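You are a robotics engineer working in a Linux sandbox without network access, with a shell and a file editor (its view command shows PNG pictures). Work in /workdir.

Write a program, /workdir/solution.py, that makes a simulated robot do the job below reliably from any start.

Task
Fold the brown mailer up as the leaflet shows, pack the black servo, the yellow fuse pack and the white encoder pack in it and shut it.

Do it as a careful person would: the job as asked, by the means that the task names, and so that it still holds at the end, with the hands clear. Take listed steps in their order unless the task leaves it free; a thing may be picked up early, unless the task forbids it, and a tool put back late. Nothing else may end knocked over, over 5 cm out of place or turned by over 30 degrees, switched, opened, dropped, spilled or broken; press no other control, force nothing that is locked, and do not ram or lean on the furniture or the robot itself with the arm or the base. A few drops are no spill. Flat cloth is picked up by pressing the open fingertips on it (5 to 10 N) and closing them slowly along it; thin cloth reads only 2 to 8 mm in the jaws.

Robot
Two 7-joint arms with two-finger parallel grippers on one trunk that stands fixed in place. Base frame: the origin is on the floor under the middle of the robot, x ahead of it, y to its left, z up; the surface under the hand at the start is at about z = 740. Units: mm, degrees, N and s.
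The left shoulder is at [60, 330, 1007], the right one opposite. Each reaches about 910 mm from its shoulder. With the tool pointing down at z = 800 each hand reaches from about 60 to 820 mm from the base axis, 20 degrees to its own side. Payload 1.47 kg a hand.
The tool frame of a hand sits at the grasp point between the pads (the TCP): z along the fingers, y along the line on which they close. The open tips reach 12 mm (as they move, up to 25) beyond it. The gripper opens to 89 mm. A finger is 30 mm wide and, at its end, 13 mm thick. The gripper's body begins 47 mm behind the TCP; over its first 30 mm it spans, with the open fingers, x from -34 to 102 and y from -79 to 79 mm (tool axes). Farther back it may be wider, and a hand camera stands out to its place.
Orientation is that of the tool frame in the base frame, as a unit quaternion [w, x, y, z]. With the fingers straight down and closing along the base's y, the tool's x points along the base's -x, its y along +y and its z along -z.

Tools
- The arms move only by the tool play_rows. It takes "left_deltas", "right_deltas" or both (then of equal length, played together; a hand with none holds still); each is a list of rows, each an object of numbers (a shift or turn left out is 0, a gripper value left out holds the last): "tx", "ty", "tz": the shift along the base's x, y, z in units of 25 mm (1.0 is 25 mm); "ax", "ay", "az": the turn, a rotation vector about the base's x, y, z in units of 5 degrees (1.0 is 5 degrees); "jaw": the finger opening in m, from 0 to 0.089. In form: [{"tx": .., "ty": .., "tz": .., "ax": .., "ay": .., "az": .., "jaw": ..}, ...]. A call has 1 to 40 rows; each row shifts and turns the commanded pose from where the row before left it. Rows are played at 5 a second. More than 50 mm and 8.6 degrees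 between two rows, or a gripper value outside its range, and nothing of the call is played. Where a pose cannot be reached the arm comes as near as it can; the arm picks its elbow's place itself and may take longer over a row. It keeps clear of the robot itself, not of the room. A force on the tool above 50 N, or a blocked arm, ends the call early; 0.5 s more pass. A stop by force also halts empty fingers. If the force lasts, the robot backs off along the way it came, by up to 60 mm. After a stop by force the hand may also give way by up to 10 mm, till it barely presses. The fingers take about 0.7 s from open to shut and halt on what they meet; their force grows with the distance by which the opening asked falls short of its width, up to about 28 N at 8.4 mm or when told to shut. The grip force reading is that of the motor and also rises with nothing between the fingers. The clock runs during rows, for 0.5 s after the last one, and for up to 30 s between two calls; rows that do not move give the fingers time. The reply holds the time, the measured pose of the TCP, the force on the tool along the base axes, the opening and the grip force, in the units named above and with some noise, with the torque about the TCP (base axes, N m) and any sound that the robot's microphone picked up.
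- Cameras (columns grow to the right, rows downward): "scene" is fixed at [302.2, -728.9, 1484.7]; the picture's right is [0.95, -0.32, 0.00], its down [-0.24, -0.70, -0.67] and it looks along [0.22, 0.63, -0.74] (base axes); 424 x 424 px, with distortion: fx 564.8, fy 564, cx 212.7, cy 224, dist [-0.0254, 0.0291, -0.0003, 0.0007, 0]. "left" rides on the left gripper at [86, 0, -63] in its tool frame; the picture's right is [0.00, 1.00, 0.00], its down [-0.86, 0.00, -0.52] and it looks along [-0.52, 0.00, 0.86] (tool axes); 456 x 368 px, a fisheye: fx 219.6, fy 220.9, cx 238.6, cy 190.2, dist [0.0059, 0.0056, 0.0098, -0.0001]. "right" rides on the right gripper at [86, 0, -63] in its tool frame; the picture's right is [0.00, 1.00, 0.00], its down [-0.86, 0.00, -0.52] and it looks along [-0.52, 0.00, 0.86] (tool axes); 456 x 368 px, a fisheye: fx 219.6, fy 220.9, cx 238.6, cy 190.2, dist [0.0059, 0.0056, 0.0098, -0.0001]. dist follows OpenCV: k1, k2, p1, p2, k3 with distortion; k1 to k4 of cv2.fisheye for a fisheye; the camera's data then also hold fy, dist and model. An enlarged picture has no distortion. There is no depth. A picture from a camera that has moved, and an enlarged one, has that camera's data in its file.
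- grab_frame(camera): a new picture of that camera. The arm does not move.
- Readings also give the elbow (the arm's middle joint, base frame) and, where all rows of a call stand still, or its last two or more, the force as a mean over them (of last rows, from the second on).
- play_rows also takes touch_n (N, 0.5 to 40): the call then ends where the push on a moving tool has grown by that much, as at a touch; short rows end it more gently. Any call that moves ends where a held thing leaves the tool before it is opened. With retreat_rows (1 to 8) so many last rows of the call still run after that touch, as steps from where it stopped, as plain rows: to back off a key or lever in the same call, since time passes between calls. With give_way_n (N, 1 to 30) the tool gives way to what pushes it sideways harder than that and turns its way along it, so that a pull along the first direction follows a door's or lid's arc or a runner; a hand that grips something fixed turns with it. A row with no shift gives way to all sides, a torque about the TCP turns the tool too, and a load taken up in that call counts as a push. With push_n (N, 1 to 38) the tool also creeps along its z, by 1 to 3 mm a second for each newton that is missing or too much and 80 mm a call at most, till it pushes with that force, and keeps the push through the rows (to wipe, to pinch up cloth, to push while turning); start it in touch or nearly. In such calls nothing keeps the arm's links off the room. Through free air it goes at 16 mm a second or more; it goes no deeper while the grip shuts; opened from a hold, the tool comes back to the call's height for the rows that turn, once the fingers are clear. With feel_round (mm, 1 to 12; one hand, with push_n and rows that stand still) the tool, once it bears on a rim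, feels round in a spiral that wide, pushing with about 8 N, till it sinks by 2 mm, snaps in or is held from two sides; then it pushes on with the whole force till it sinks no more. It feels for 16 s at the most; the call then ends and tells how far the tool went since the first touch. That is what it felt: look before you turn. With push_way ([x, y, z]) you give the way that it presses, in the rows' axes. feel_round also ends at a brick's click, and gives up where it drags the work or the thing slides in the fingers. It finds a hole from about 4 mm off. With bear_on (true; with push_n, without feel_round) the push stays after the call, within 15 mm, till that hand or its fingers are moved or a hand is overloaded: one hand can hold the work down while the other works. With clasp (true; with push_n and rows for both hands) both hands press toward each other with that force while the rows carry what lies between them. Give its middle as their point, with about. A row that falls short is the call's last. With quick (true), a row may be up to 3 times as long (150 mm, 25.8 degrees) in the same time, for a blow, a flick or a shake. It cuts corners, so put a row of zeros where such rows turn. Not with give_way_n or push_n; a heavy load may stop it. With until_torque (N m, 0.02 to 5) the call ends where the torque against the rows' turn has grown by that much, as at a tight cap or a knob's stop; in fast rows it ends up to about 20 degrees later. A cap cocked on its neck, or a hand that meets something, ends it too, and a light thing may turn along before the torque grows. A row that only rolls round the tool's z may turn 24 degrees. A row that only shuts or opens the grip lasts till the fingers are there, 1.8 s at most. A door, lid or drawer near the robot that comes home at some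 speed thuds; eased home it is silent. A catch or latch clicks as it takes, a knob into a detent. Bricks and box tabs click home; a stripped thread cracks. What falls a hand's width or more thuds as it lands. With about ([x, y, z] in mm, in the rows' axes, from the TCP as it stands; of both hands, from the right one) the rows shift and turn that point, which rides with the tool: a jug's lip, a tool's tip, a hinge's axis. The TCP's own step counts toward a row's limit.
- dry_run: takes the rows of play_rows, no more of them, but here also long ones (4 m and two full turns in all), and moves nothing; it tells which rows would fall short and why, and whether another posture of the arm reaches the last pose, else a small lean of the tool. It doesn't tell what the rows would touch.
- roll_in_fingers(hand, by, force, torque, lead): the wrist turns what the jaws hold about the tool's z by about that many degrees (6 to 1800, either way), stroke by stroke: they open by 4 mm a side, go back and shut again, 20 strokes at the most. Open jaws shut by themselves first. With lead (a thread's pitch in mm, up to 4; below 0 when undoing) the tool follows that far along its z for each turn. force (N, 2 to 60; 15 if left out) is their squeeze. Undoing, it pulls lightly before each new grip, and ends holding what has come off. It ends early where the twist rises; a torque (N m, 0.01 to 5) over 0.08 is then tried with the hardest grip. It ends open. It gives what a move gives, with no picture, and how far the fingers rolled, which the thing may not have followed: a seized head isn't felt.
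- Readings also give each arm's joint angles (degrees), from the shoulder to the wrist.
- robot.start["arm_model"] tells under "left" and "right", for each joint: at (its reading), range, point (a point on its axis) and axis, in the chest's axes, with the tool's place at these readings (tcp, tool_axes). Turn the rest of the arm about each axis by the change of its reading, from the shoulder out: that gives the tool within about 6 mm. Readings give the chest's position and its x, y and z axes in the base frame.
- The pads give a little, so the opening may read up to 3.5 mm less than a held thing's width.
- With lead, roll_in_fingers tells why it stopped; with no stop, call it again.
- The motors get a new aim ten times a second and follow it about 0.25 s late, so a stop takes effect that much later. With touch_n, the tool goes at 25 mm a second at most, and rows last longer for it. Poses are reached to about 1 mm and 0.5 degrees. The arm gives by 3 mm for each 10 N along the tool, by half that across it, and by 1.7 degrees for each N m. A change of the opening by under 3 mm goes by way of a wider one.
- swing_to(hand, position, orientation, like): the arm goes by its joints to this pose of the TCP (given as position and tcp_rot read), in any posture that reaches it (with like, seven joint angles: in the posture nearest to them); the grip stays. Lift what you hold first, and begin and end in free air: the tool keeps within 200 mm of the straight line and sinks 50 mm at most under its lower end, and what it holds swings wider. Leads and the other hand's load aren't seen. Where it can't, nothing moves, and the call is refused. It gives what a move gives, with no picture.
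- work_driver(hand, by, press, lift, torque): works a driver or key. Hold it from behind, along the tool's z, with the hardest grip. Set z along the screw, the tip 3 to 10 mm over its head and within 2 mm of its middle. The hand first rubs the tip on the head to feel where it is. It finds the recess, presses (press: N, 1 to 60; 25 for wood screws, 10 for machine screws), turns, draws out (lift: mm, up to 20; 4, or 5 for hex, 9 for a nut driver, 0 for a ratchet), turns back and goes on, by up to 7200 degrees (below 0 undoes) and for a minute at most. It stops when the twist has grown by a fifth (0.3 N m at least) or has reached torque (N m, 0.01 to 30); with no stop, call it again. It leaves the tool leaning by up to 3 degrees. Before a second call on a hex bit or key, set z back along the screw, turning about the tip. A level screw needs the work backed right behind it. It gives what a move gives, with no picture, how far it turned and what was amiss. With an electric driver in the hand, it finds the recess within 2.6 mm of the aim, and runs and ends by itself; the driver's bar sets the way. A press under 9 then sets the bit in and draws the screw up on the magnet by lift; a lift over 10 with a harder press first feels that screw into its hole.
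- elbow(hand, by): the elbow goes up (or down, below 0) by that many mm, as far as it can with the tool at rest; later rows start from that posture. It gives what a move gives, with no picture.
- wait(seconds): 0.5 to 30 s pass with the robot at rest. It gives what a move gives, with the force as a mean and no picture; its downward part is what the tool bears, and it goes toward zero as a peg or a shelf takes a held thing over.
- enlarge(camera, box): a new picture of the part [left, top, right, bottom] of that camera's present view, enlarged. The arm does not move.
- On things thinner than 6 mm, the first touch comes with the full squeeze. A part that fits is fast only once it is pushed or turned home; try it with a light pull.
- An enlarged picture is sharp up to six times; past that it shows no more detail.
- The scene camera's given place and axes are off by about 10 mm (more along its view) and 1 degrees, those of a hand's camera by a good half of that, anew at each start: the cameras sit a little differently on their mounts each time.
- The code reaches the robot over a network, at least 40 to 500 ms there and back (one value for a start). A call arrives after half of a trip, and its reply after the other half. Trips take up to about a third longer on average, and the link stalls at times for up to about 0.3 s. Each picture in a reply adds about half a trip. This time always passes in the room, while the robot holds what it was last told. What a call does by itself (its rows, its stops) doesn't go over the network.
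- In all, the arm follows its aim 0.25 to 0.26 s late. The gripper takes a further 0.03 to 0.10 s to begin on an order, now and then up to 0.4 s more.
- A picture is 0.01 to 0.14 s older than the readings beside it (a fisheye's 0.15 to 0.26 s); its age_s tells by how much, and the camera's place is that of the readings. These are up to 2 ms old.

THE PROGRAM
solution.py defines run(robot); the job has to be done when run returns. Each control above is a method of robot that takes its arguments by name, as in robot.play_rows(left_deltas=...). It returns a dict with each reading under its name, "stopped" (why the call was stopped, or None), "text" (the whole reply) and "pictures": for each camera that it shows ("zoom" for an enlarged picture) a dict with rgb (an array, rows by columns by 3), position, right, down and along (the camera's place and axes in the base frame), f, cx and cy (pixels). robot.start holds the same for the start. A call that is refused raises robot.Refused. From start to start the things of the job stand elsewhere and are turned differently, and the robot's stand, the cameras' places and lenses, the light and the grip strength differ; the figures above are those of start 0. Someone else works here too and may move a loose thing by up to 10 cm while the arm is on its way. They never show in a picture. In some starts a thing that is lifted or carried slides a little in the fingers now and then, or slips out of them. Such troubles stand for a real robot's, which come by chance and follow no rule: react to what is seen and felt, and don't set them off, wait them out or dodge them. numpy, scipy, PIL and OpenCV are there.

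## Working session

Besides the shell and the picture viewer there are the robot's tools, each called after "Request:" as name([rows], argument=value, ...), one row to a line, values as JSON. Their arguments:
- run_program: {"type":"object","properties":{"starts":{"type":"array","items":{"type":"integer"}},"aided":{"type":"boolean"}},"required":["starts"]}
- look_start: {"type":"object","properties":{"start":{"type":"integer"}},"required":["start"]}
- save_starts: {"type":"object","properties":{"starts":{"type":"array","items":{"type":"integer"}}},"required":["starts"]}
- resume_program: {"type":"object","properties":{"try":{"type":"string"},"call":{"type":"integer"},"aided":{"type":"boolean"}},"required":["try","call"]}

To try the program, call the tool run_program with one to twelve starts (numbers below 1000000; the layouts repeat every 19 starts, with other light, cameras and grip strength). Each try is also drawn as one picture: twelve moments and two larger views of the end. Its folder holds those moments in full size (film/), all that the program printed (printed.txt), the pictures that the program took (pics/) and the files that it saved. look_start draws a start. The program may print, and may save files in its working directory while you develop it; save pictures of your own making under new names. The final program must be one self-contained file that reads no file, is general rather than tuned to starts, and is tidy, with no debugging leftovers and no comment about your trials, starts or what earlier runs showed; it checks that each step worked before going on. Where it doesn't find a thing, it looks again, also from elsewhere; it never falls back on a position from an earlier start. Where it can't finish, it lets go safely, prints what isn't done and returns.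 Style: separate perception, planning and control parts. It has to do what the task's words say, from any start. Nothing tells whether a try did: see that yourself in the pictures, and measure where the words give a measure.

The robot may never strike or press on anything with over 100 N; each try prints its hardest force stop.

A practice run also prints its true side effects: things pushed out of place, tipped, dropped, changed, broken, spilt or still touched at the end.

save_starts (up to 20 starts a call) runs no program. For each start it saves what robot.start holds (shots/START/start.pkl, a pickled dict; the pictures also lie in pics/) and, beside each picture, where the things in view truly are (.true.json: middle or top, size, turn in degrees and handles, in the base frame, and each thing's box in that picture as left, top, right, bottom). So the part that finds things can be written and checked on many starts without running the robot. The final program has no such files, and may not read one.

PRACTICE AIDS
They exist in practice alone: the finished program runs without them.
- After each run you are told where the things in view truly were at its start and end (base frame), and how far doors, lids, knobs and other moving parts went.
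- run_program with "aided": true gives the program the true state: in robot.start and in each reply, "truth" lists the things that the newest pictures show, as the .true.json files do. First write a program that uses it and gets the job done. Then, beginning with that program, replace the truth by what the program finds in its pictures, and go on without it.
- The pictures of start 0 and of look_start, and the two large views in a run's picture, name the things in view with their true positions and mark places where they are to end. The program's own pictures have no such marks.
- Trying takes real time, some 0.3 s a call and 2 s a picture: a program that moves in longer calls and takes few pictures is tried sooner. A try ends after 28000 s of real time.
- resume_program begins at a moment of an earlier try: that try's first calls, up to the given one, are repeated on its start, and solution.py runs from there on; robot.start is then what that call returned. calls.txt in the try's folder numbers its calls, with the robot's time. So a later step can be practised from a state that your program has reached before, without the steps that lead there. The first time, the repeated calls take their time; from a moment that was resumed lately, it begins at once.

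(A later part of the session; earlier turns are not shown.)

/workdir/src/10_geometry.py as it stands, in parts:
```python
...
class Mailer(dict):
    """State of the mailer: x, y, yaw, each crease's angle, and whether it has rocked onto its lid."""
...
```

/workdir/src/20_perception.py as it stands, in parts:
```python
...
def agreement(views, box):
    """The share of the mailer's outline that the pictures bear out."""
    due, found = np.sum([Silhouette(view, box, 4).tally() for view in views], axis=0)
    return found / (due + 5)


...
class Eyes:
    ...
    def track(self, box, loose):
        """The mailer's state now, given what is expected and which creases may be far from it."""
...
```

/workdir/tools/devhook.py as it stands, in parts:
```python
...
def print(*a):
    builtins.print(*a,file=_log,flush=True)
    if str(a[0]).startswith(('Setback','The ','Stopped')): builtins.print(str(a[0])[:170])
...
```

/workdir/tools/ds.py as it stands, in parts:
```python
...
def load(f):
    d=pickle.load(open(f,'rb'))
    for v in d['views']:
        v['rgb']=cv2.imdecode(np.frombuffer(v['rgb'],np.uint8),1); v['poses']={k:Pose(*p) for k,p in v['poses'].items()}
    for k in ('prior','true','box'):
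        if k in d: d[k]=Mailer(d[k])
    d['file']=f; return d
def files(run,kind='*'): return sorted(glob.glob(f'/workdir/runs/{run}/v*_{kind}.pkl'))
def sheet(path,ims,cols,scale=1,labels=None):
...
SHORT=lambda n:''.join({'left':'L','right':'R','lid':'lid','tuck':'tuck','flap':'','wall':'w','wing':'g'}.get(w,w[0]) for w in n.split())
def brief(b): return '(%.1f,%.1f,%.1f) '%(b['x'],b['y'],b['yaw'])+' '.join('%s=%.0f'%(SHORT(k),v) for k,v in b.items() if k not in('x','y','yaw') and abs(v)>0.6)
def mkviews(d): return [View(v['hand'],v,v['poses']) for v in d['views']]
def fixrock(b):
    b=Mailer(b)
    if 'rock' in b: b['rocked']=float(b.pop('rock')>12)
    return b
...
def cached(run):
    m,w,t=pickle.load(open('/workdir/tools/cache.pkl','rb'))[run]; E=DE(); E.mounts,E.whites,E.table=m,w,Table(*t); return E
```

```bash
cd /workdir; cat src/50_job.py
```

```text
class Job:
    """Carries the job out step by step, and looks at the result of each."""

    ATTEMPTS = 3

    def __init__(self, robot):
        self.arms = Arms(robot)
        self.eyes = Eyes(robot, self.arms)
        self.box = self.table = self.places = None
        self.things, self.done = {}, set()
        self.pinching = set()

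    def steps(self):
        """What is to be done, how, and how to tell that it is."""
        def at_least(angle, *creases):
            return lambda: all(self.box[crease] >= angle for crease in creases)

        def noted(what):
            return lambda: what in self.done

        steps = [("find the mailer and the things", self.survey, (), noted("survey")),
                 ("make room for the blank", self.make_room, (), noted("room")),
                 ("crease the back wall", self.crease_back, (), at_least(17, "back wall")),
                 ("raise the front wall", self.raise_front, (), at_least(83, "front wall")),
                 ("raise the back wall", self.raise_back, (), at_least(52, "back wall"))]
        steps += [(f"fold the {hand} ears in", self.fold_ears, (hand,),
                   at_least(72, f"{hand} front ear", f"{hand} back ear")) for hand in HANDS[::-1]]
        steps += [(f"roll the {hand} side in", self.roll_side, (hand,), noted(hand)) for hand in HANDS]
        steps += [(f"pack the {name}", self.pack, (name,), noted(name)) for name in SLOTS]
        steps += [(f"fold the {hand} lid wing in", self.fold_wing, (hand,),
                   at_least(80, f"{hand} lid wing")) for hand in HANDS]
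        return steps + [("bend the tuck flap", self.bend_tuck, (), at_least(30, "tuck flap")),
                        ("shut the lid", self.shut, (), noted("shut"))]

    def carry_out(self):
        steps = self.steps()
        for index, (what, action, arguments, is_done) in enumerate(steps):
            try:
                self.insist(what, action, arguments, is_done)
            except Unfinished as reason:
                self.let_go()
                print(f"Stopped: {reason}. Not done: " + "; ".join(step[0] for step in steps[index:]))
                return
        print("The mailer is folded, packed and shut.")

    def insist(self, what, action, arguments, is_done):
        for attempt in range(self.ATTEMPTS):
            try:
                action(*arguments, attempt)
            except (Setback, self.arms.robot.Refused) as reason:
                print(f"Setback while trying to {what}: {reason}")
                self.let_go()
                continue
            if is_done():
                return
            print(f"The attempt to {what} didn't take.")
        raise Unfinished(f"couldn't {what}")

    # ---- Moves in the mailer's frame

    def go(self, hand, *poses, **options):
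        return self.arms.follow(hand, [self.box.to_base(pose) for pose in poses], **options)

    def clear_way(self, hand, pose):
        """Goals that take a hand to a base-frame pose, over the mailer if need be."""
        start = self.arms.aim[hand].opened(None)
        ways = [[pose]] + [[at_least_high(start, height), at_least_high(pose, height), pose]
                           for height in (170, 230, 290)]
        if self.box is None:
            return ways[0]
        return max(ways, key=lambda way: min(clearance(self.arms.route(hand, way), self.box), 20) // 4)

    def withdraw(self, hand, heading=30):
        """Takes a hand out to its side, where it turns and the arm is straightened."""
        rest = rest_pose(hand, heading)
        old = max(self.arms.heading[hand], least_heading(hand, rest.p) + 5)
        self.arms.travel({hand: self.clear_way(hand, rest_pose(hand, old))})
        self.arms.swing(hand, rest)

    def bring(self, poses):
        """Brings hands to base-frame poses in free air."""
        for hand, pose in poses.items():
            heading = wound(hand, pose)
            if (abs(heading - self.arms.heading[hand]) > 75 or self.arms.is_twisted(hand)
                    and np.linalg.norm(pose.p - self.arms.aim[hand].p) > 60):
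                self.withdraw(hand, max(heading, 30))
        self.arms.travel({hand: self.clear_way(hand, pose) for hand, pose in poses.items()})

    def come(self, poses):
        self.bring({hand: self.box.to_base(pose) for hand, pose in poses.items()})

    def look(self, *loose):
        self.box = self.eyes.track(self.box, loose)

    def approach(self, plan, *loose, leeway=15, move=None):
        """Brings hands to the poses that the plan gives, until the mailer is seen to stay put."""
        for _ in range(3):
            before = self.box
            (move or self.come)(plan())
            self.look(*loose)
            if self.box.near(before, leeway, leeway / 2):
                return
        raise Setback("the mailer doesn't stay where it was seen")

    def expect(self, changes):
        self.box = self.box.but(changes)

    def press(self, hand, pose, newtons):
        self.arms.touch_down(hand, self.box.to_base(pose))
        self.arms.bear_down(hand, newtons)
        self.expect({"rocked": 0})

    def lift_off(self, hand, height):
        self.arms.set_aim(hand, self.arms.pose(hand))
        self.arms.shift(hand, 0, 0, height)

    def pinch(self, hand, pose, gap, thickness=CARD):
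        self.go(hand, pose.opened(gap), step=18)
        self.pinching.add(hand)
        self.arms.grip(hand, 0, still=2)
        if self.arms.width(hand) > thickness + 3:
            raise Setback(f"the {hand} hand holds more than it should")

    def release(self, hand, distance=80, gap=35):
        self.arms.set_aim(hand, self.arms.pose(hand))
        self.arms.grip(hand, gap)
        self.pinching.discard(hand)
        self.arms.follow(hand, [self.arms.aim[hand].backed(distance)])

    def slide_to(self, hand, place):
        """Slides the box, by the wall that the hand holds, to the given place."""
        goal = self.box.but({key: place[key] for key in ("x", "y", "yaw")})
        held = self.arms.aim[hand].turned(goal.axes @ self.box.axes.T, self.box.origin)
        self.arms.follow(hand, [held.moved(goal.origin - self.box.origin).opened(None)],
                         step=12, degrees=3)
        self.box = goal

    def let_go(self):
        """Opens what is pinched and takes both hands clear."""
        for hand in HANDS:
            try:
                self.arms.set_aim(hand, self.arms.pose(hand))
                if hand in self.pinching:
                    self.release(hand, 70, self.arms.width(hand) + 20)
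                elif self.arms.aim[hand].p[2] < TABLE_Z + 260:
                    self.arms.follow(hand, [self.arms.aim[hand].backed(70).opened(None)], step=20)
                self.arms.shift(hand, 0, 0, 30)
            except (Setback, self.arms.robot.Refused) as reason:
                print(f"The {hand} hand isn't clear: {reason}")

    # ---- Finding things and making room

    def survey(self, attempt):
        for hand in HANDS:
            self.arms.swing(hand, rest_pose(hand))
        self.bring({hand: overview_pose(hand, attempt) for hand in HANDS})
        views = self.eyes.views(HANDS)
        self.box = self.eyes.find_blank(views)
        for hand in HANDS[::-1]:
            self.arms.travel({OTHER[hand]: [rest_pose(OTHER[hand])], hand: [survey_pose(hand, self.box)]})
            views += self.eyes.views([hand])
        self.box = self.eyes.calibrate(views, self.box)
        self.table = self.eyes.find_table(views, self.box)
        self.things = {name: self.eyes.find_thing(name, views, self.box) for name in BODIES}
        self.done.add("survey")

    def make_room(self, attempt):
        self.places = choose_places(self.box, self.table, self.things.values())
        for name, thing in self.things.items():
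            if in_the_way(thing.x, thing.y, self.places.swept):
                self.park(name)
        self.done.add("room")

    def drag_to_edge(self):
        """Drags the blank under the fingertips of both hands, which slip on it by a few mm."""
        place = self.places.at_edge

        def pose(hand, share, height=0):
            return drag_pose(hand, self.box.toward(place, share)).moved(0, 0, height)

        for _ in range(7):
            self.approach(lambda: {hand: pose(hand, 0, 140) for hand in HANDS}, "rocked",
                          leeway=30, move=self.bring)
            if self.box.near(place, 5, 3, sideways=15):
                return
            length = max(np.linalg.norm(pose(hand, 1).p - pose(hand, 0).p) for hand in HANDS)
            slip = min(0.5, 0.08 + 3 / length)
            self.arms.travel({hand: [pose(hand, -slip, 45)] for hand in HANDS})
            for hand in HANDS:
                self.arms.touch_down(hand, pose(hand, -slip))
            touch = {hand: self.arms.aim[hand].p[2] - pose(hand, 0).p[2] for hand in HANDS}
            shares = [-slip, *np.linspace(-slip, 1 + slip, int(length / 9) + 3), 1 + slip]
            self.arms.play({hand: [pose(hand, share, touch[hand] - 8) for share in shares]
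                            for hand in HANDS})
            self.arms.travel({hand: [pose(hand, 1 + slip, 35)] for hand in HANDS})
            self.expect({**place, "rocked": 0})
        raise Setback("the blank doesn't follow the hands")

    def stand_by_at_edge(self, hold):
        """The blank overhangs, the right hand is over the place where it will hold it."""
        def overhangs():
            return self.box.near(self.places.at_edge, 7, 5, sideways=25)

        for _ in range(3):
            if not overhangs():
                self.drag_to_edge()
            self.come({"left": watch_pose("left").moved(-30, 20, -30)})
            self.approach(lambda: {"right": hold.moved(0, 0, 90)}, "rocked")
            if overhangs():
                return
        raise Setback("the blank doesn't stay at the table's edge")

    # ---- Front and back wall

    def slip_under(self, hand, pose):
        self.come({hand: pose.moved(-5, 0, 0).backed(60)})
        self.go(hand, pose.moved(-5, 0, 0), pose.moved(-1, 0, 0), step=15)

    def crease_back(self, attempt):
        """Bends the back wall's crease a little, so that a finger will go under the lid."""
        self.stand_by_at_edge(back_wall_press("right"))
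        self.press("right", back_wall_press("right"), 22)
        start, peak = lift_pose("left", 0), 72 + 5 * attempt
        self.slip_under("left", start)
        self.go("left", *sweep(lambda a: lift_pose("left", a), 0, peak), step=20, still=3)
        self.go("left", *sweep(lambda a: lift_pose("left", a), peak, 35, peak, 25), step=30, still=3)
        self.go("left", lift_pose("left", 25).moved(-30, 0, 0), lift_pose("left", 25).moved(-40, 0, 90))
        self.lift_off("right", 90)
        self.expect({"back wall": 26})
        self.come({"left": watch_pose("left").moved(-30, 20, -30)})
        self.look("back wall", "rocked")

    def raise_front(self, attempt):
        hand = "left"
        self.stand_by_at_edge(base_press("right"))
        self.press("right", base_press("right"), 17)

        def pose(angle):
            return front_wall_pose(hand, self.box, angle)

        first, peak = max(0, self.box["front wall"] - 18), 153 + 2 * attempt
        self.slip_under(hand, pose(first))
        self.go(hand, *sweep(pose, first, 130), step=15)
        self.go(hand, *sweep(pose, 130, peak), step=2.5, still=3)
        self.arms.wait(5 + 3 * attempt)
        self.go(hand, *sweep(pose, peak, 66), step=15)
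        self.go(hand, pose(66).moved(-20, 0, 80))
        self.lift_off("right", 90)
        self.expect({"front wall": 86, "left front ear": -12, "right front ear": -12})
        self.come({hand: watch_pose(hand)})
        self.look("front wall", "rocked")

    def hold_front(self, hand):
        self.pinch(hand, front_pinch(hand, self.box), 40)
        self.expect({"front wall": 88, "rocked": 0})
        self.go(hand, front_pinch(hand, self.box).moved(0, 0, -1), step=15, still=2)

    def raise_back(self, attempt):
        hand, hold = "right", flap_press("left")

        def pose(angle):
            return back_wall_pose(hand, self.box, angle)

        def first():
            return self.box["back wall"] - 8

        if not self.box.near(self.places.at_back, 25, 8):
            self.withdraw(hand, 270)
            self.approach(lambda: {"left": front_pinch("left", self.box).backed(75).opened(40)}, "rocked")
            self.hold_front("left")
            self.slide_to("left", self.places.at_back)
            self.release("left")
        self.approach(lambda: {"left": hold.moved(0, 0, 130),
                               hand: pose(first()).backed(60).moved(0, 0, 50)}, "back wall", "rocked")
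        self.press("left", hold, 16)
        self.go(hand, pose(first()).backed(60), pose(first()))
        self.go(hand, *sweep(pose, first(), 90), step=25, still=2)
        self.go(hand, *sweep(pose, 90, 136 + 3 * attempt), step=25, still=20)
        self.go(hand, *sweep(pose, 136, 62), step=30)
        self.go(hand, pose(62).backed(70))
        self.lift_off("left", 110)
        self.expect({"back wall": 69})
        self.withdraw(hand, 270)
        self.look("back wall")

    # ---- Ears and sides

    def fold_ears(self, hand, attempt):
        holder, s = OTHER[hand], SIDE[hand]

        def stand_off():
            return ear_pose(hand, self.box, "back", 0).moved(14, 85 * s, 105)

        self.approach(lambda: {holder: front_pinch(holder, self.box).backed(75).opened(40),
                               hand: stand_off()}, "back wall")
        self.hold_front(holder)
        if not self.box.near(self.places.at_work, 20, 6):
            self.withdraw(hand, 90)
            self.slide_to(holder, self.places.at_work)
        self.approach(lambda: {hand: stand_off()}, "back wall")
        for end, toward_edge in (("back", 14), ("front", -14)):
            name = f"{hand} {end} ear"
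            if self.box[name] >= 72:
                continue

            def pose(angle):
                return ear_pose(hand, self.box, end, angle)

            first = max(0, self.box[name] - 15)
            start = pose(first).moved(toward_edge, 0, 0)
            self.go(hand, start.moved(0, 55 * s, 45) if end == "back" else start.moved(0, 0, 60), step=25)
            self.go(hand, start, step=18)
            self.go(hand, *sweep(pose, first, 168 if end == "back" else 165), step=12, still=15)
            self.go(hand, *sweep(pose, 165, 70), step=15)
            self.go(hand, pose(70).moved(-15 if end == "back" else 0, 30 * s, 65), step=25)
            self.expect({name: 92})
        self.release(holder)
        self.expect({"front wall": 86})
        self.come({hand: stand_off()})
        self.look(f"{hand} front ear", f"{hand} back ear", "back wall")

    def hold_lid(self, holder):
        self.pinch(holder, lid_pinch(holder, self.box), 50)

    def roll_side(self, hand, attempt):
        holder, s = OTHER[hand], SIDE[hand]

        def flap(angle):
            return flap_pose(hand, self.box, angle)

        def stand_off():
            return flap(19).backed(130).moved(0, 18 * s, 0)

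        self.approach(lambda: {holder: lid_pinch(holder, self.box).backed(90).opened(50),
                               hand: stand_off()}, "back wall")
        self.hold_lid(holder)
        self.go(holder, *sweep(lambda a: lid_pinch(holder, self.box.but({"back wall": a})),
                               self.box["back wall"], 89), step=12, still=3)
        self.expect({"back wall": 89})
        self.look()
        level = self.arms.aim[holder]
        far_edge = self.box.origin + self.box.axes @ Y * -88 * s

        def tilt(*angles):
            self.arms.follow(holder, [level.turned(turn(self.box.axes @ X * s, angle), far_edge)
                                      for angle in angles], still=2)

        tilt(4.5, 9)
        self.go(hand, flap(19).moved(0, 18 * s, 0).backed(90), flap(19).moved(0, 8 * s, 0))
        self.go(hand, flap(31), step=8, still=1)
        tilt(4.5, 0)
        self.go(hand, *sweep(flap, 31, 90), step=15, still=2)
        self.go(hand, roll_pose(hand, self.box, -15), step=8)
        self.go(hand, *sweep(lambda a: roll_pose(hand, self.box, a), -15, 85), step=10, still=2)
        self.arms.clicks = 0
        *closing, shut = straddle_poses(hand)
        for pose, step in zip(closing, (6, 6, 4, 4, 4)):
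            self.go(hand, pose, step=step)
        self.go(hand, shut.opened(0), still=3)
        self.arms.grip(hand, 30)
        self.arms.shift(hand, 0, 0, 70)
        top = wall_top_press(hand)
        self.go(hand, top.moved(0, 0, 10), still=2)
        self.go(hand, top.moved(0, 0, -12), step=2, touch_n=14)
        self.lift_off(hand, 70)
        self.release(holder, 90, 50)
        self.expect({f"{hand} outer wall": 89.5, f"{hand} wall top": 86, f"{hand} inner wall": 93.5,
                     f"{hand} front ear": 89.5, f"{hand} back ear": 89.5, "back wall": 86})
        self.come({hand: watch_pose(hand)})
        self.look(f"{hand} outer wall", "back wall")
        if self.arms.clicks and self.box[f"{hand} outer wall"] > 80:
            self.done.add(hand)

    # ---- Packing

    def hand_for(self, thing):
        return "left" if thing.y > self.box["y"] else "right"

    def lane(self, hand, pose):
        """A pose like the given one and level with it, but well to the side of the box."""
        u = self.box.from_base(pose.p)[0]
        point = self.box.origin + self.box.axes @ [min(u, 200), 270 * SIDE[hand], 150]
        more = max(0, least_heading(hand, point) + 5 - wound(hand, pose))
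        return Pose(point, turn(Z, more * SIDE[hand]) @ pose.R, None)

    def sight(self, name):
        """Looks at a thing from close above."""
        for _ in range(3):
            thing = self.things[name]
            hand = self.hand_for(thing)
            pose = sighting_pose(hand, thing)
            self.bring({OTHER[hand]: rest_pose(OTHER[hand])})
            self.arms.travel({hand: [self.lane(hand, self.arms.aim[hand])]})
            if self.arms.is_twisted(hand):
                self.withdraw(hand)
            self.arms.travel({hand: [self.lane(hand, pose), pose]})
            self.things[name] = self.eyes.find_thing(name, self.eyes.views([hand]), self.box)
            if np.linalg.norm(self.things[name].foot - thing.foot) < 60:
                return hand
        raise Setback(f"the {name} doesn't stay where it was seen")

    def pick(self, hand, name, choices):
        """Takes the thing with the first of the grasps that is free and in reach, if any is."""
        for _ in range(3):
            thing = self.things[name]
            for grasp in sorted(choices(thing), key=lambda g: wound(hand, g.pose) > 200):
                above = grasp.pose.backed(75).opened(grasp.width + 20)
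                if (0 < wound(hand, above) - least_heading(hand, above.p) < 330
                        and clearance(self.arms.route(hand, [above, grasp.pose]), self.box) > 10
                        and self.arms.reaches(hand, [above, grasp.pose])):
                    break
            else:
                return None
            self.arms.travel({hand: [above]})
            self.things[name] = self.eyes.find_thing(name, self.eyes.views([hand]), self.box)
            if np.linalg.norm(self.things[name].foot - thing.foot) < 12:
                break
        else:
            raise Setback(f"the {name} doesn't stay where it was seen")
        pose = grasp.pose.moved(self.things[name].foot - thing.foot)
        if self.arms.follow(hand, [pose.backed(32).opened(above.jaw)]) or self.arms.follow(
                hand, [pose.opened(above.jaw)], step=5, touch_n=6):
            raise Setback(f"a finger met something beside the {name}")
        self.pinching.add(hand)
        self.arms.grip(hand, 0, still=2)
        self.check_held(hand, name, grasp)
        return grasp

    def check_held(self, hand, name, grasp):
        if not grasp.width - 9 < self.arms.width(hand) < grasp.width + 6:
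            raise Setback(f"the {name} isn't in the fingers")

    def set_down(self, hand, name, grasp, way, pose):
        self.arms.shift(hand, 0, 0, 85, step=20, carrying=True)
        self.arms.travel({hand: [goal.opened(None) for goal in way + [pose.backed(85)]]}, carrying=True)
        self.check_held(hand, name, grasp)
        self.arms.follow(hand, [pose.backed(28).opened(None)], step=20, carrying=True)
        self.arms.follow(hand, [pose.backed(4).opened(None), pose.moved(0, 0, -3).opened(None)],
                         step=4, touch_n=3, carrying=True)
        self.arms.grip(hand, self.arms.width(hand) + 9)
        self.pinching.discard(hand)
        self.arms.follow(hand, [self.arms.aim[hand].backed(95)], step=20)

    def park(self, name):
        """Puts a thing at a free and handy place on the table."""
        hand = self.sight(name)
        others = [thing for thing in self.things.values() if thing.name not in self.done | {name}]
        spots = parking_spots(hand, self.things[name], others, self.places, self.table)
        if not spots:
            raise Setback(f"there is no free place for the {name}")
        ways = (False,) if name == "black servo" else (False, True)
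        grasp = self.pick(hand, name, lambda thing: [
            grasp for leans in ((0,), (18, -18)) for lengthwise in ways
            for grasp in grasps(hand, thing, lengthwise, leans)])
        if grasp is None:
            raise Setback(f"the {name} can't be reached")
        thing = self.things[name]
        lengthwise = grasp.width == thing.size[0]
        R = hand_axes(hand, 30 if lengthwise == SLOTS[name].lengthwise else 120, -grasp.lean)
        pose = tips_at([*spots[0], TABLE_Z + grasp.height], R, grasp.width)
        self.set_down(hand, name, grasp, [], pose)
        self.things[name] = self.eyes.find_thing(name, self.eyes.views([hand]), self.box)

    def pack(self, name, attempt):
        slot = SLOTS[name]
        for _ in range(2):
            hand = self.sight(name)
            grasp = self.pick(hand, name, lambda thing: grasps(
                hand, thing, slot.lengthwise, (slot.lean, slot.lean + 10)))
            if grasp is not None:
                break
            self.park(name)
        else:
            raise Setback(f"the {name} can't be reached")
        pose = self.box.to_base(slot_pose(hand, slot, grasp))
        way = [self.lane(hand, self.arms.aim[hand]), self.lane(hand, pose.backed(85))]
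        self.set_down(hand, name, grasp, way, pose)
        self.come({hand: watch_pose(hand)})
        self.look()
        if self.eyes.is_packed(name, self.box):
            self.done.add(name)

    # ---- The lid

    def fold_wing(self, hand, attempt):
        holder, name = OTHER[hand], f"{hand} lid wing"

        def pose(angle):
            return wing_pose(hand, self.box, angle)

        def start():
            return pose(max(0, self.box[name] - 15)).moved(16, 0, 0)

        self.approach(lambda: {holder: lid_pinch(holder, self.box).backed(90).opened(50),
                               hand: start().backed(80)}, "back wall")
        self.hold_lid(holder)
        self.look()
        self.go(hand, start(), step=20)
        self.go(hand, *sweep(pose, max(0, self.box[name] - 15), 165), step=12, still=15)
        self.go(hand, *sweep(pose, 165, 70), step=15)
        self.go(hand, pose(70).backed(70))
        self.release(holder, 90, 50)
        self.expect({name: 92})
        self.look(name)

    def bend_tuck(self, attempt):
        hand, holder = "right", "left"
        self.approach(lambda: {holder: side_pinch(holder, self.box).backed(70).opened(32),
                               hand: tuck_pinch(hand, self.box).backed(90).opened(40)}, "back wall")
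        self.pinch(holder, side_pinch(holder, self.box), 32, 10)
        self.arms.shift(holder, 0, 0, -1)
        self.look()
        self.pinch(hand, tuck_pinch(hand, self.box), 40)
        rest = self.box["lid"]

        def pose(angle):
            return tuck_pinch(hand, self.box.but({"lid": rest - 0.07 * angle, "tuck flap": angle}))

        self.go(hand, *sweep(pose, self.box["tuck flap"], 102 + 4 * attempt), step=15, still=12)
        self.go(hand, *sweep(pose, 102, 48), step=15, still=1)
        self.release(hand, 60)
        self.release(holder, 70, 32)
        self.expect({"tuck flap": 47, "back wall": 84})
        self.withdraw(holder)
        self.look("tuck flap", "back wall")

    def shut(self, attempt):
        hand = "right"
        self.approach(lambda: {hand: shutting_poses(hand, self.box)[0][0].moved(0, 0, 45)}, "tuck flap")
        bend, lower = shutting_poses(hand, self.box)
        self.go(hand, bend[0])
        self.go(hand, *bend[1:], step=8, still=1)
        self.go(hand, lower[0], still=2)
        self.go(hand, *lower[1:8], step=8, still=1)
        self.go(hand, *lower[8:12], step=6, still=2)
        self.go(hand, *lower[12:], step=3, still=2)
        self.arms.wait(3)
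        self.lift_off(hand, 80)
        self.expect({"lid": 177 - self.box["back wall"], "tuck flap": 88})
        self.come({hand: watch_pose(hand), "left": watch_pose("left")})
        self.look("lid")
        if self.box["lid"] + self.box["back wall"] > 172:
            self.done.add("shut")


def run(robot):
    Job(robot).carry_out()
```

```bash
cd /workdir; cat tools/ds.py tools/devhook.py tools/truthhook.py tools/mk.sh tools/mkcache.py; cat /tmp/t1.py /tmp/t3.py; ls runs | tail -30
```

```text
"""dataset access + program source"""
import sys,glob,pickle,time,os,numpy as np,cv2
exec(''.join(open(f).read() for f in sorted(glob.glob('/workdir/src/*.py'))))
def load(f):
    d=pickle.load(open(f,'rb'))
    for v in d['views']:
        v['rgb']=cv2.imdecode(np.frombuffer(v['rgb'],np.uint8),1); v['poses']={k:Pose(*p) for k,p in v['poses'].items()}
    for k in ('prior','true','box'):
        if k in d: d[k]=Mailer(d[k])
    d['file']=f; return d
def files(run,kind='*'): return sorted(glob.glob(f'/workdir/runs/{run}/v*_{kind}.pkl'))
def sheet(path,ims,cols,scale=1,labels=None):
    ims=[cv2.resize(i,None,fx=scale,fy=scale,interpolation=cv2.INTER_AREA if scale<1 else cv2.INTER_LINEAR) for i in ims]
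    h=max(i.shape[0] for i in ims); w=max(i.shape[1] for i in ims); o=np.zeros((h*-(-len(ims)//cols),w*cols,3),np.uint8)
    for k,i in enumerate(ims):
        if i.ndim==2: i=np.dstack([i]*3)
        i=np.ascontiguousarray(i)
        if labels: cv2.putText(i,str(labels[k]),(3,13),0,0.45,(255,0,0),1)
        o[k//cols*h:k//cols*h+i.shape[0],k%cols*w:k%cols*w+i.shape[1]]=i
    cv2.imwrite(path,o[...,::-1])
SHORT=lambda n:''.join({'left':'L','right':'R','lid':'lid','tuck':'tuck','flap':'','wall':'w','wing':'g'}.get(w,w[0]) for w in n.split())
def brief(b): return '(%.1f,%.1f,%.1f) '%(b['x'],b['y'],b['yaw'])+' '.join('%s=%.0f'%(SHORT(k),v) for k,v in b.items() if k not in('x','y','yaw') and abs(v)>0.6)
def mkviews(d): return [View(v['hand'],v,v['poses']) for v in d['views']]
def fixrock(b):
    b=Mailer(b)
    if 'rock' in b: b['rocked']=float(b.pop('rock')>12)
    return b
class DE(Eyes):
    def __init__(s): Eyes.__init__(s,None,None)
    def views(s,hands): return s.prepared(s.cur)
RUNS=[os.path.basename(os.path.dirname(f)) for f in sorted(glob.glob('/workdir/runs/*/v002_calib.pkl'))]
def eyes_for(run):
    E=DE(); d=load(files(run,'calib')[0]); V=E.prepared(mkviews(d)); b0=E.find_blank(V[:2]); b=E.calibrate(E.prepared(V),b0); return E,V,b0,b,d
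def overlay(v,box,rgb):
    im=cv2.resize(np.uint8(255*(rgb/255)**0.7),None,fx=2,fy=2); im[~cv2.resize(np.uint8(v.usable),None,fx=2,fy=2).astype(bool),2]=160
    for p in np.split(v.project(RIMS.placed(box)),RIMS.breaks): cv2.polylines(im,[np.int32((p*2+0.5)*16)],True,(0,255,255),1,cv2.LINE_AA,4)
    s=Silhouette(v,box,4)
    for p,w,o,t in zip(s.target,s.weight,s.offset,s.on_table): cv2.circle(im,tuple(np.int32(p*2+1).tolist()),2,(0,255,0) if w>0.4 and abs(o)<1.8 else (255,0,0) if t else (255,255,0),-1)
    return im
def cached(run):
    m,w,t=pickle.load(open('/workdir/tools/cache.pkl','rb'))[run]; E=DE(); E.mounts,E.whites,E.table=m,w,Table(*t); return E


# ---- DEV: logging
import builtins
_log=open('log.txt','w')
def print(*a):
    builtins.print(*a,file=_log,flush=True)
    if str(a[0]).startswith(('Setback','The ','Stopped')): builtins.print(str(a[0])[:170])
_insist=Job.insist
def insist(s,what,*a): print('##',what,'t%.0f'%s.arms.reply.get('clock',0)); return _insist(s,what,*a)
Job.insist=insist
_note=Arms.note
def note(s,r):
    _note(s,r); s.calls=getattr(s,'calls',0)+1
    odd=[l[:170] for l in r['text'].split('\n') if not l.startswith(('left_','right_','chest','clock','truth','stops so far')) and 'joints allow' not in l and 'as much as was asked' not in l]
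    F=[np.linalg.norm(s.force(h)) for h in HANDS]
    if odd or max(F)>24: print('   ! t%.0f'%r['clock'],odd,[s.force(h).round().tolist() for h in HANDS] if max(F)>24 else '')
Arms.note=note
_sd=Job.check_held
def ch(s,hand,name,grasp): print('    held',name,s.arms.width(hand),'lean',grasp.lean,'head %.0f'%s.arms.heading[hand]); _sd(s,hand,name,grasp)
Job.check_held=ch
_note2=Arms.note
def note2(s,r):
    _note2(s,r)
    for h in HANDS:
        q=np.array(r[h+'_joint angles']); lo,hi=QQ.get(h,(q,q)); QQ[h]=np.minimum(lo,q),np.maximum(hi,q)
QQ={}
Arms.note=note2
_insist2=Job.insist
def insist2(s,what,*a):
    try: return _insist2(s,what,*a)
    finally:
        print('   Q',*[h[0]+' '+' '.join('%d:%d'%(a,b) for a,b in zip(*QQ[h])) for h in QQ]); QQ.clear()
Job.insist=insist2
_sw=Arms.swing
def sw(s,hand,pose):
    q=np.round(s.reply[hand+'_joint angles']).astype(int).tolist(); t=s.reply['clock']; _sw(s,hand,pose); print('   swing',hand,q,np.round(s.reply[hand+'_joint angles']).astype(int).tolist(),'%.1fs'%(s.reply['clock']-t))
Arms.swing=sw


# ---- DEV: truth instead of perception, saving all views
import pickle
from scipy.optimize import least_squares
EDGES={0:228,11:228,2:278,3:278,10:278,13:278,14:278,16:278,5:330,18:330,7:428}
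CX0=[356,542,370,464,559,486,514,554,518,539,439,412,560,391,421,501,470,549,527]
SHORT=lambda n:''.join({'left':'L','right':'R','lid':'lid','tuck':'tuck','flap':'','wall':'w','wing':'g'}.get(w,w[0]) for w in n.split())
def brief(b): return '(%.1f,%.1f,%.1f) '%(b['x'],b['y'],b['yaw'])+' '.join('%s=%.0f'%(SHORT(k),v) for k,v in b.items() if k not in('x','y','yaw') and abs(v)>0.6)
def true_box(T,prior):
    b=Mailer(prior); data=[]
    for n,t in T.items():
        if 'now' in t: b[n[13:]]=t['now']
    for n,t in T.items():
        if 'now' in t:
            k=n[13:]; pn=PANELS[k]; u={'front ear':-88.2,'back ear':88.2,'lid wing':172.3}.get(k.split(' ',1)[-1],pn.hinge[0])
            data.append((pn.parent,np.array([u,pn.hinge[1],1.4]),np.array(t['pivot'])))
    if 'brown mailer' in T:
        t=T['brown mailer']; data.append(('base',np.array([0,0,1.4]),np.array(t['centre']))); b.update(x=t['centre'][0],y=t['centre'][1],yaw=t['yaw']+90,rock=t['tilt'])
    if len(data)<3: return b
    keys=('x','y','yaw','rock'); x0=np.array([b[k] for k in keys],float)
    def f(x):
        P=b.but(dict(zip(keys,x))).placed(); return np.r_[np.concatenate([P[n][0]@p+P[n][1]-q for n,p,q in data]),(x-x0)[2:]*[0.7,2]]
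    return b.but(dict(zip(keys,map(float,least_squares(f,x0,loss='soft_l1').x))))
class TrueEyes(Eyes):
    n=0
    def views(s,hands):
        out=[]; s.T={}
        for h in hands:
            r=s.robot.grab_frame(camera=h); c=dict(r['pictures'][h]); s.T.update({t['name']:t for t in r.get('truth',[])})
            c['rgb']=cv2.imencode('.png',c['rgb'])[1].tobytes(); c['hand']=h; c['poses']={k:tuple(s.arms.pose(k)) for k in HANDS}; out.append(c)
        s.all={**getattr(s,'all',{}),**s.T}
        return out
    def save(s,kind,**d):
        TrueEyes.n+=1; d={k:(dict(v) if isinstance(v,Mailer) else v) for k,v in d.items()}
        pickle.dump(dict(kind=kind,T=s.T,**d),open('v%03d_%s.pkl'%(TrueEyes.n,kind),'wb'))
    def find_blank(s,views): s.save('blank',views=views); return true_box(s.all,Mailer())
    def calibrate(s,views,box): b=true_box(s.all,box); s.save('calib',views=views,true=b,all=s.all); print('start',brief(b)); return b
    def find_table(s,views,box):
        c=[t for t in s.robot.start['truth'] if t['name']=='brown mailer'][0]['centre'][0]
        return Table(EDGES.get(int(np.argmin(np.abs(np.array(CX0)-c))),378),0.)
    def find_thing(s,name,views,box):
        t={**{t['name']:t for t in s.robot.start['truth']},**s.all}[name]
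        if len(views)==1: s.save('thing',views=views,name=name,box=box); print('   ',name,t['centre'],t['yaw'],t['tilt'],'' if name in s.T else 'UNSEEN')
        return Thing(name,t['centre'][0],t['centre'][1],t['yaw'],SIZES[name])
    def track(s,box,loose):
        s.last=v=s.views(HANDS); b=true_box(s.T,box); s.save('track',views=v,prior=box,loose=loose,true=b)
        print('  v%d t%.0f'%(TrueEyes.n,s.arms.reply['clock']),brief(b)); return b
    def is_packed(s,name,box):
        t=s.all[name]; p=box.from_base(np.array(t['centre'])); print('   packed',name,p.round(),t['yaw'],t['tilt']); return abs(p[0])<50 and abs(p[1])<70
Eyes=TrueEyes
cd /workdir
case "$1" in
 truth) cat src/*.py tools/devhook.py tools/truthhook.py;;
 dev) cat src/*.py tools/devhook.py tools/eyehook.py;;
 *) cat src/*.py;;
esac > solution.py
[ -n "$2" ] && cat $2 >> solution.py
python3 -c "import ast;ast.parse(open('solution.py').read())"
exec(open('/workdir/tools/ds.py').read())
C={}
for run in RUNS:
    E,V,b0,b,d=eyes_for(run); C[run]=(E.mounts,E.whites,tuple(E.table))
    print(run,np.round(E.table).astype(int),end='; ')
pickle.dump(C,open('/workdir/tools/cache.pkl','wb'))
exec(open('/workdir/tools/ds.py').read())
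for run in RUNS:
    t=time.time()
    try: E,V,b0,b,d=eyes_for(run)
    except Setback as e: print(run,e); continue
    T=d['true']; e=lambda b:np.round([b[k]-T[k] for k in('x','y','yaw')],1)
    o=''
    for n in BODIES:
        th=E.find_thing(n,V); tt=d['all'].get(n)
        o+=' '+(str(th and 'found') if not(th and tt) else '%.0f,%.0f,%.0f'%(th.x-tt['centre'][0],th.y-tt['centre'][1],wrap(th.yaw-tt['yaw'],180)))
    print(run,e(b0),e(b),'ag',[round(float(agreement([v],b)),2) for v in V],'T',np.round(E.table._replace(slope=E.table.edge_yaw)).astype(int),o,'%.0fs'%(time.time()-t))
exec(open('/workdir/tools/ds.py').read())
def rep(V,n,tt):
    M=[(float(a),d,t) for v in V for a,d,t in thing_matches(v,n,[BODIES[n]])]
    ok=[m for m in M if np.hypot(m[2].x-tt['centre'][0],m[2].y-tt['centre'][1])<30]; bad=[m for m in M if m not in ok]
    if not ok: return (0,max([m[0] for m in bad]+[-1]),99,99,99)
    a,d,t=max(ok,key=lambda m:min(m[0],0.9)-m[1]/2000); return (a,max([m[0] for m in bad]+[-1]),t.x-tt['centre'][0],t.y-tt['centre'][1],wrap(t.yaw-tt['yaw'],180))
R={}
for run in RUNS:
    if run[:3]=='050' and run.replace('050','052') in RUNS and sys.argv[1:]!=['all']: continue
    E=cached(run); d=load(files(run,'calib')[0]); V=E.prepared(mkviews(d))
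    for n in BODIES:
        if n in d['all']: R.setdefault(('survey',n),[]).append((rep(V,n,d['all'][n]),run))
    for f in files(run,'thing'):
        d=load(f); n=d['name']
        if n in d['T']: R.setdefault(('close',n),[]).append((rep(E.prepared(mkviews(d)),n,d['T'][n]),run+f[-14:-10]))
for k,L in sorted(R.items()):
    A=np.array([l[0] for l in L]); print(k,len(A),'score min/med %.2f %.2f'%(A[:,0].min(),np.median(A[:,0])),'false max %.2f'%A[:,1].max(),'err med',np.median(abs(A[:,2:]),0).round(1),'max',abs(A[:,2:]).max(0).round(1))
    for r,n in [l for l in L if l[0][0]<0.55 or l[0][1]>0.4 or k[0]=='close' and (np.hypot(*l[0][2:4])>5 or abs(l[0][4])>6)][:6]: print('    ',n,np.round(r,2))
043_start9
044_start9
045_start9
046_start0
046_start1
046_start13
047_start9
048_start0
049_start0
049_start1
049_start13
050_start1
050_start11
050_start15
050_start16
050_start18
050_start2
050_start3
050_start5
050_start7
050_start8
051_start16
052_start15
052_start16
052_start18
052_start2
052_start3
052_start7
052_start8
053_start2
```

```bash
cd /workdir; cat > tools/t_track.py <<'EOF'
exec(open('/workdir/tools/ds.py').read())
cv2.setNumThreads(1)
def loadtrack(f):
    d=load(f); d['prior']=fixrock(d['prior']); d['true0']=Mailer(d['true']); d['true']=fixrock(d['true']); d['loose']=tuple('rocked' if l=='rock' else l for l in d['loose']); return d
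if __name__=='__main__':
  for run in sys.argv[1:]:
    E=cached(run)
    for f in files(run,'track'):
        d=loadtrack(f); E.cur=mkviews(d); t=time.time(); T=d['true']
        try: b=E.track(d['prior'],d['loose'])
        except Setback as e: print(f[-14:-10],'FAIL',e,brief(T)); continue
        err=' '.join('%s%+.0f'%(SHORT(k),b[k]-T[k]) for k in T if k not in('x','y','yaw') and abs(b[k]-T[k])>(0.5 if k=='rocked' else 3))
        print(f[-14:-10],'%.1fs'%(time.time()-t),'ag %.2f/%.2f'%(agreement(E.cur,b),agreement(E.cur,T)),np.round([b[k]-T[k] for k in('x','y','yaw')],1),[SHORT(l) for l in d['loose']],err)
EOF
export OMP_NUM_THREADS=1 OPENBLAS_NUM_THREADS=1; time python3 tools/t_track.py 052_start2
```

```text
v003 0.3s ag 0.97/0.98 [-0.6  0.1 -0.2] ['r'] 
v004 0.3s ag 0.98/0.98 [-0.9  0.2 -0.2] ['r'] 
v005 0.4s ag 0.98/0.98 [-1.   0.1 -0.1] ['r'] 
v006 0.5s ag 0.96/0.97 [ 0.3 -1.5 -0.1] ['r'] 
v007 4.4s ag 0.96/0.93 [ 1.3 -2.  -0.1] ['bw', 'r'] 
v008 0.5s ag 0.98/0.97 [-0.1  0.3 -0.3] ['r'] 
v009 0.3s ag 0.95/0.89 [-1.6  0.4 -0.3] ['r'] 
v010 0.3s ag 0.97/0.88 [-1.7  0.5 -0.1] ['r'] 
v011 0.3s ag 0.94/0.94 [ 0.5 -1.  -0.2] ['r'] 
v012 0.4s ag 0.95/0.93 [-0.1 -1.  -0.4] ['fw', 'r'] 
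v013 0.4s ag 0.91/0.92 [-0.2 -0.  -0.4] ['r'] 
v014 0.5s ag 0.85/0.77 [-1.2  1.3 -0.4] ['bw', 'r'] 
v015 0.4s ag 0.89/0.90 [-0.4  0.  -0.4] ['bw'] 
v016 0.4s ag 0.96/0.95 [ 0.3  0.3 -0.3] ['bw'] 
v017 0.4s ag 0.93/0.93 [ 0.5  0.  -0.2] ['bw'] 
v018 0.6s ag 0.95/0.93 [ 0.2  0.1 -0.1] ['Rfe', 'Rbe', 'bw'] 
v019 0.4s ag 0.92/0.76 [-2.  -0.4 -0.4] ['bw'] Rfe-3
v020 0.4s ag 0.88/0.79 [-1.5 -0.1 -0.5] ['bw'] 
v021 0.6s ag 0.93/0.82 [-1.3 -0.1 -0.6] ['Lfe', 'Lbe', 'bw'] 
v022 0.4s ag 0.85/0.72 [-0.7 -0.7 -0.2] ['bw'] bw-4 lid+5
v023 0.6s ag 0.89/0.83 [-0.2 -0.3 -0. ] [] 
v024 0.8s ag 0.94/0.87 [-0.6 -0.2  0.4] ['Low', 'bw'] lid+3
v025 0.6s ag 0.92/0.87 [ 2.1  1.  -0.5] ['bw'] 
v026 0.4s ag 0.96/0.88 [ 1.   0.2 -0.2] [] 
v027 0.7s ag 0.94/0.84 [-1.7 -0.6 -0.3] ['Row', 'bw'] 
v030 0.4s ag 0.97/0.98 [-1.  -0.6 -0.6] [] 
v033 0.3s ag 0.97/0.96 [-1.3 -0.6 -0.4] [] 
v036 0.4s ag 0.90/0.91 [-1.9 -0.1 -0.1] [] 
v037 0.5s ag 0.92/0.90 [ 2.   0.1 -0.1] ['bw'] 
v038 0.4s ag 0.85/0.80 [ 2.3  0.3 -0.4] [] 
v039 0.5s ag 0.90/0.83 [ 3.2 -1.1 -0.2] ['Llidg'] 
v040 0.5s ag 0.90/0.91 [ 1.  -0.1  0.2] ['bw'] 
v041 0.5s ag 0.91/0.91 [ 0.9 -0.1 -0.2] [] 
v042 0.4s ag 0.94/0.93 [ 0.9 -0.   0.2] ['Rlidg'] Rlidg+3
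v043 0.5s ag 0.88/0.79 [-0.4  0.2 -0. ] ['bw'] 
v044 0.5s ag 0.84/0.71 [-1.1  1.   0.1] [] 
v045 0.8s ag 0.96/0.88 [-1.7 -0.8  0.1] ['tuck', 'bw'] tuck+5
v046 0.6s ag 0.89/0.82 [-0.9  1.6  0.4] ['tuck'] 
v047 0.7s ag 0.96/0.96 [-0.6 -0.3 -0.1] ['lid'] 
real	0m25.894s
user	0m25.335s
sys	0m0.375s
```

```bash
cd /workdir; cat > tools/t_track2.py <<'EOF'
__name__='x'
exec(open('/workdir/tools/t_track.py').read())
from multiprocessing import Pool
def one(run):
    E=cached(run); out=[]; ags=[]; errs=[]
    for f in files(run,'track'):
        d=loadtrack(f); E.cur=mkviews(d); t=time.time(); T=d['true']
        try: b=E.track(d['prior'],d['loose'])
        except Setback as e: out.append(f'{f[-14:-10]} FAIL {e} {brief(T)}'); continue
        e=np.round([b[k]-T[k] for k in('x','y','yaw')],1); ag=agreement(E.cur,b); ags.append(ag); errs.append(e)
        err=' '.join('%s%+.0f'%(SHORT(k),b[k]-T[k]) for k in T if k not in('x','y','yaw') and abs(b[k]-T[k])>(0.5 if k=='rocked' else 4.5))
        if err or np.hypot(*e[:2])>4 or abs(e[2])>1.2 or ag<0.78: out.append('%s %.1fs ag %.2f/%.2f %s %s %s'%(f[-14:-10],time.time()-t,ag,agreement(E.cur,T),e,[SHORT(l) for l in d['loose']],err))
    return f'{run} n={len(ags)} ag med {np.median(ags):.2f} mean err {np.mean(errs,0).round(1)}\n   '+'\n   '.join(out)
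import __main__; one.__module__='__main__'
with Pool(2) as p:
    for r in p.imap(one,RUNS): print(r)
EOF
export OMP_NUM_THREADS=1 OPENBLAS_NUM_THREADS=1; time python3 tools/t_track2.py
```

```text
048_start0 n=45 ag med 0.94 mean err [ 1.2 -0.3  0.3]
   v038 0.4s ag 0.90/0.85 [ 4.  -0.7  0.7] [] 
050_start1 n=25 ag med 0.97 mean err [ 0.5  0.8 -0. ]
   
050_start11 n=35 ag med 0.90 mean err [-1.   0.7 -0.3]
   v016 0.5s ag 0.77/0.74 [-1.6  1.1 -0.6] ['bw', 'r'] 
   v024 0.4s ag 0.83/0.81 [-2.   1.  -0.4] ['bw'] bw-5 lid+6
   v040 0.4s ag 0.75/0.70 [ 0.3  0.7 -0.8] [] 
   v047 0.8s ag 0.91/0.88 [-1.6 -0.1 -0. ] ['tuck', 'bw'] Rlidg+5 tuck+6
050_start15 n=0 ag med nan mean err nan
   
050_start16 n=19 ag med 0.95 mean err [-0.   0.9 -0.1]
   v023 0.6s ag 0.89/0.96 [ 0.2  1.  -0.1] ['bw'] Rbe-69
050_start18 n=23 ag med 0.97 mean err [-0.9  0.3  0. ]
   
050_start3 n=25 ag med 0.97 mean err [-1.5  0.4 -0.1]
   
050_start5 n=37 ag med 0.93 mean err [-0.3 -0.9 -0. ]
   v013 2.2s ag 0.55/0.97 [ 0.4 -2.   0.1] ['r'] bw-28 r-1
   v022 0.9s ag 0.91/0.72 [-0.3 -1.6  0. ] ['Rfe', 'Rbe', 'bw'] bw-11 Rbe+5
   v023 0.6s ag 0.96/0.68 [-0.9 -0.7 -0.1] ['bw'] bw-11
   v028 0.9s ag 0.92/0.90 [-1.3  0.2  0.4] ['Low', 'bw'] Liw-5 Lwt+5
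   v050 0.9s ag 0.94/0.90 [-1.2 -2.1  0.4] ['tuck', 'bw'] tuck+7
050_start7 n=23 ag med 0.98 mean err [-1.5 -0.6  0. ]
   
052_start15 n=34 ag med 0.95 mean err [ 1.   0.6 -0.1]
   
052_start16 n=40 ag med 0.94 mean err [ 0.3  1.3 -0.2]
   v029 0.6s ag 0.89/0.71 [-0.4  1.  -0.2] ['bw'] lid+5
   v051 1.9s ag 0.72/0.68 [ 0.2  1.  -0.3] [] 
   v052 0.7s ag 0.97/0.98 [-1.4  0.5 -0.1] ['tuck', 'bw'] tuck+5
052_start18 n=41 ag med 0.94 mean err [-0.1  0.1  0.2]
   v026 0.9s ag 0.92/0.93 [ 0.  -0.2  0.1] ['Rfe', 'Rbe', 'bw'] Rbe+5
   v035 0.8s ag 0.94/0.78 [ 0.2 -0.2 -0.2] ['Row', 'bw'] Rwt+6 Riw-5
   v053 0.8s ag 0.96/0.90 [-0.3 -1.6  0.1] ['tuck', 'bw'] Rlidg+8
052_start2 n=39 ag med 0.94 mean err [-0.2 -0.1 -0.2]
   v022 0.7s ag 0.85/0.72 [-0.7 -0.7 -0.2] ['bw'] lid+5
   v045 0.8s ag 0.96/0.88 [-1.7 -0.8  0.1] ['tuck', 'bw'] tuck+5
052_start3 n=47 ag med 0.94 mean err [-0.9  0.4 -0.2]
   v025 0.5s ag 0.78/0.75 [-1.   2.2 -0.4] ['bw', 'r'] 
   v033 0.6s ag 0.91/0.80 [-1.6 -0.  -0.3] ['bw'] lid+5
   v035 0.8s ag 0.83/0.94 [-0.4  0.8 -0.3] ['Low', 'bw'] lid+5
   v038 0.8s ag 0.91/0.86 [-1.3  0.4 -0.3] ['Row', 'bw'] Rwt+5 Riw-5
   v056 0.8s ag 0.92/0.93 [-3.5 -0.6 -0.1] ['tuck', 'bw'] tuck+5
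   v058 0.4s ag 0.97/0.97 [-1.   0.6  0.1] ['lid'] lid+5
052_start7 n=35 ag med 0.91 mean err [-0.8 -0.6 -0.2]
   v012 0.5s ag 0.97/0.91 [-1.4 -0.3 -0.1] ['fw', 'r'] fw+5
   v021 0.4s ag 0.83/0.63 [-1.2 -1.5 -0.2] ['bw'] lid+5
   v023 0.6s ag 0.91/0.73 [-1.  -0.3  0.8] ['Low', 'bw'] Liw-5 Lwt+5
   v026 0.8s ag 0.91/0.71 [ 0.  -0.3  0. ] ['Row', 'bw'] lid+5
   v036 0.5s ag 0.80/0.81 [ 1.1 -1.5 -2. ] ['bw'] 
   v037 0.5s ag 0.80/0.76 [ 1.4 -1.  -1.5] [] 
   v044 0.9s ag 0.94/0.90 [-3.1 -1.2 -0. ] ['tuck', 'bw'] tuck+7
052_start8 n=36 ag med 0.94 mean err [-0.4  0.4 -0.2]
   v013 0.6s ag 0.96/0.93 [-0.8  0.1 -0.2] ['fw', 'r'] fw+7
   v024 0.6s ag 0.94/0.91 [-0.4  0.3  0.5] ['Low', 'bw'] Liw-5 Lwt+5
   v045 0.5s ag 0.97/0.88 [-1.5 -0.1 -0.4] ['tuck', 'bw'] tuck+6
   v047 0.4s ag 0.98/0.94 [-0.4  0.9  0. ] ['lid'] lid-5
numpy/_core/fromnumeric.py:3860: RuntimeWarning: Mean of empty slice.
  return _methods._mean(a, axis=axis, dtype=dtype,
numpy/_core/_methods.py:144: RuntimeWarning: invalid value encountered in scalar divide
  ret = ret.dtype.type(ret / rcount)

real	3m26.675s
user	6m25.157s
sys	0m4.916s
```

```bash
cd /workdir; export OMP_NUM_THREADS=1 OPENBLAS_NUM_THREADS=1; time python3 /tmp/t3.py all; python3 - <<'EOF'
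import json,glob
for s in (0,1,5):
    d=json.load(open(glob.glob(f'/workdir/shots/{s}/pics/*scene.true.json')[0]))
    L=d if isinstance(d,list) else d.get('things',d)
    print([ (t['name'],t.get('centre'),t.get('size')) for t in L if 'now' not in t])
EOF
```

```text
('close', 'black servo') 64 score min/med 0.74 0.93 false max 0.51 err med [3.1 3.1 1. ] max [10.8  6.7  5. ]
     048_start0v005 [ 0.99  0.41 -1.77  1.99  0.  ]
     048_start0v044 [ 0.97  0.4  -5.62  0.48  0.  ]
     048_start0v046 [ 0.89  0.38 -9.21 -0.38  1.  ]
     050_start11v004 [ 0.93  0.15  3.63  6.66 -1.  ]
     050_start11v030 [ 0.95 -0.07 -4.63  5.4   1.  ]
     050_start11v031 [ 0.98 -0.3  -3.94  4.12  0.  ]
('close', 'white encoder pack') 23 score min/med 0.83 0.95 false max 0.96 err med [1.3 0.6 1. ] max [2.4 2.2 3. ]
     048_start0v010 [0.95 0.68 1.27 0.31 1.  ]
     048_start0v011 [ 0.93  0.49  1.38 -1.41  2.  ]
     050_start11v037 [ 0.91  0.64 -1.69  1.11 -1.  ]
     052_start2v034 [ 1.    0.63 -1.25 -0.33  0.  ]
     052_start2v035 [ 0.93  0.72  1.17 -1.82  0.  ]
     052_start3v046 [ 0.83  0.45 -1.35  0.16 -1.  ]
('close', 'yellow fuse pack') 46 score min/med -0.02 0.97 false max 1.19 err med [1.  1.2 1. ] max [16.8 12.5 20. ]
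     048_start0v048 [1.03 0.83 0.48 1.44 0.  ]
     050_start11v033 [ 0.94  0.7   0.79  2.49 -1.  ]
     050_start11v034 [ 0.95  0.65 -2.83  1.05  0.  ]
     050_start5v035 [ 1.09  0.87 -1.64 -1.37  0.  ]
     052_start16v038 [ 1.03  0.86  1.4   1.1  -2.  ]
     052_start18v039 [ 0.92  0.68 -0.07  1.11  0.  ]
('survey', 'black servo') 16 score min/med 0.84 0.99 false max 0.31 err med [2.8 3.6 1. ] max [5.7 5.7 7. ]
('survey', 'white encoder pack') 16 score min/med 0.42 0.70 false max 1.07 err med [1.6 1.  1.5] max [4.3 5.6 3. ]
     048_start0 [ 0.87  0.55  1.84 -0.61  2.  ]
     050_start1 [0.83 1.04 0.52 0.86 0.  ]
     050_start11 [ 0.78  1.01 -3.33  0.83  0.  ]
     050_start15 [ 0.57  0.7   1.35  0.56 -1.  ]
     050_start16 [ 0.42  1.05 -0.18 -0.46  1.  ]
     050_start18 [ 0.58  0.91 -1.72 -3.55 -1.  ]
('survey', 'yellow fuse pack') 16 score min/med 0.63 0.96 false max 0.01 err med [1.6 4.  1. ] max [5.3 5.7 9. ]
[('brown mailer', [356.0, -134.0, 741.0], [176.0, 113.0, 3.0]), ('black servo', [473.0, 146.0, 750.0], [54.0, 40.0, 20.0]), ('brown mailer inside', None, [132.0, 86.0]), ('yellow fuse pack', [428.0, 229.0, 748.0], [56.0, 36.0, 17.0]), ('white encoder pack', [274.0, -335.0, 749.0], [52.0, 42.0, 19.0])]
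[('brown mailer', [542.0, -58.0, 741.0], [176.0, 113.0, 3.0]), ('black servo', [568.0, 365.0, 750.0], [54.0, 40.0, 20.0]), ('brown mailer inside', None, [132.0, 86.0]), ('yellow fuse pack', [611.0, 239.0, 748.0], [56.0, 36.0, 17.0]), ('white encoder pack', [464.0, -270.0, 749.0], [52.0, 42.0, 19.0])]
[('brown mailer', [486.0, -107.0, 741.0], [176.0, 113.0, 3.0]), ('black servo', [406.0, 130.0, 750.0], [54.0, 40.0, 20.0]), ('brown mailer inside', None, [132.0, 86.0]), ('yellow fuse pack', [581.0, 128.0, 748.0], [56.0, 36.0, 17.0]), ('white encoder pack', [612.0, -467.0, 749.0], [52.0, 42.0, 19.0])]
real	2m13.321s
user	2m12.539s
sys	0m0.820s
```

```bash
cd /workdir; python3 - <<'EOF'
exec(open('/workdir/tools/ds.py').read())
ims=[cv2.imread(glob.glob(f'/workdir/shots/{s}/pics/*scene.png')[0])[...,::-1] for s in range(19)]
sheet('/tmp/scenes.png',ims,5,0.85,list(range(19)))
EOF
```

```text
(no output)
```

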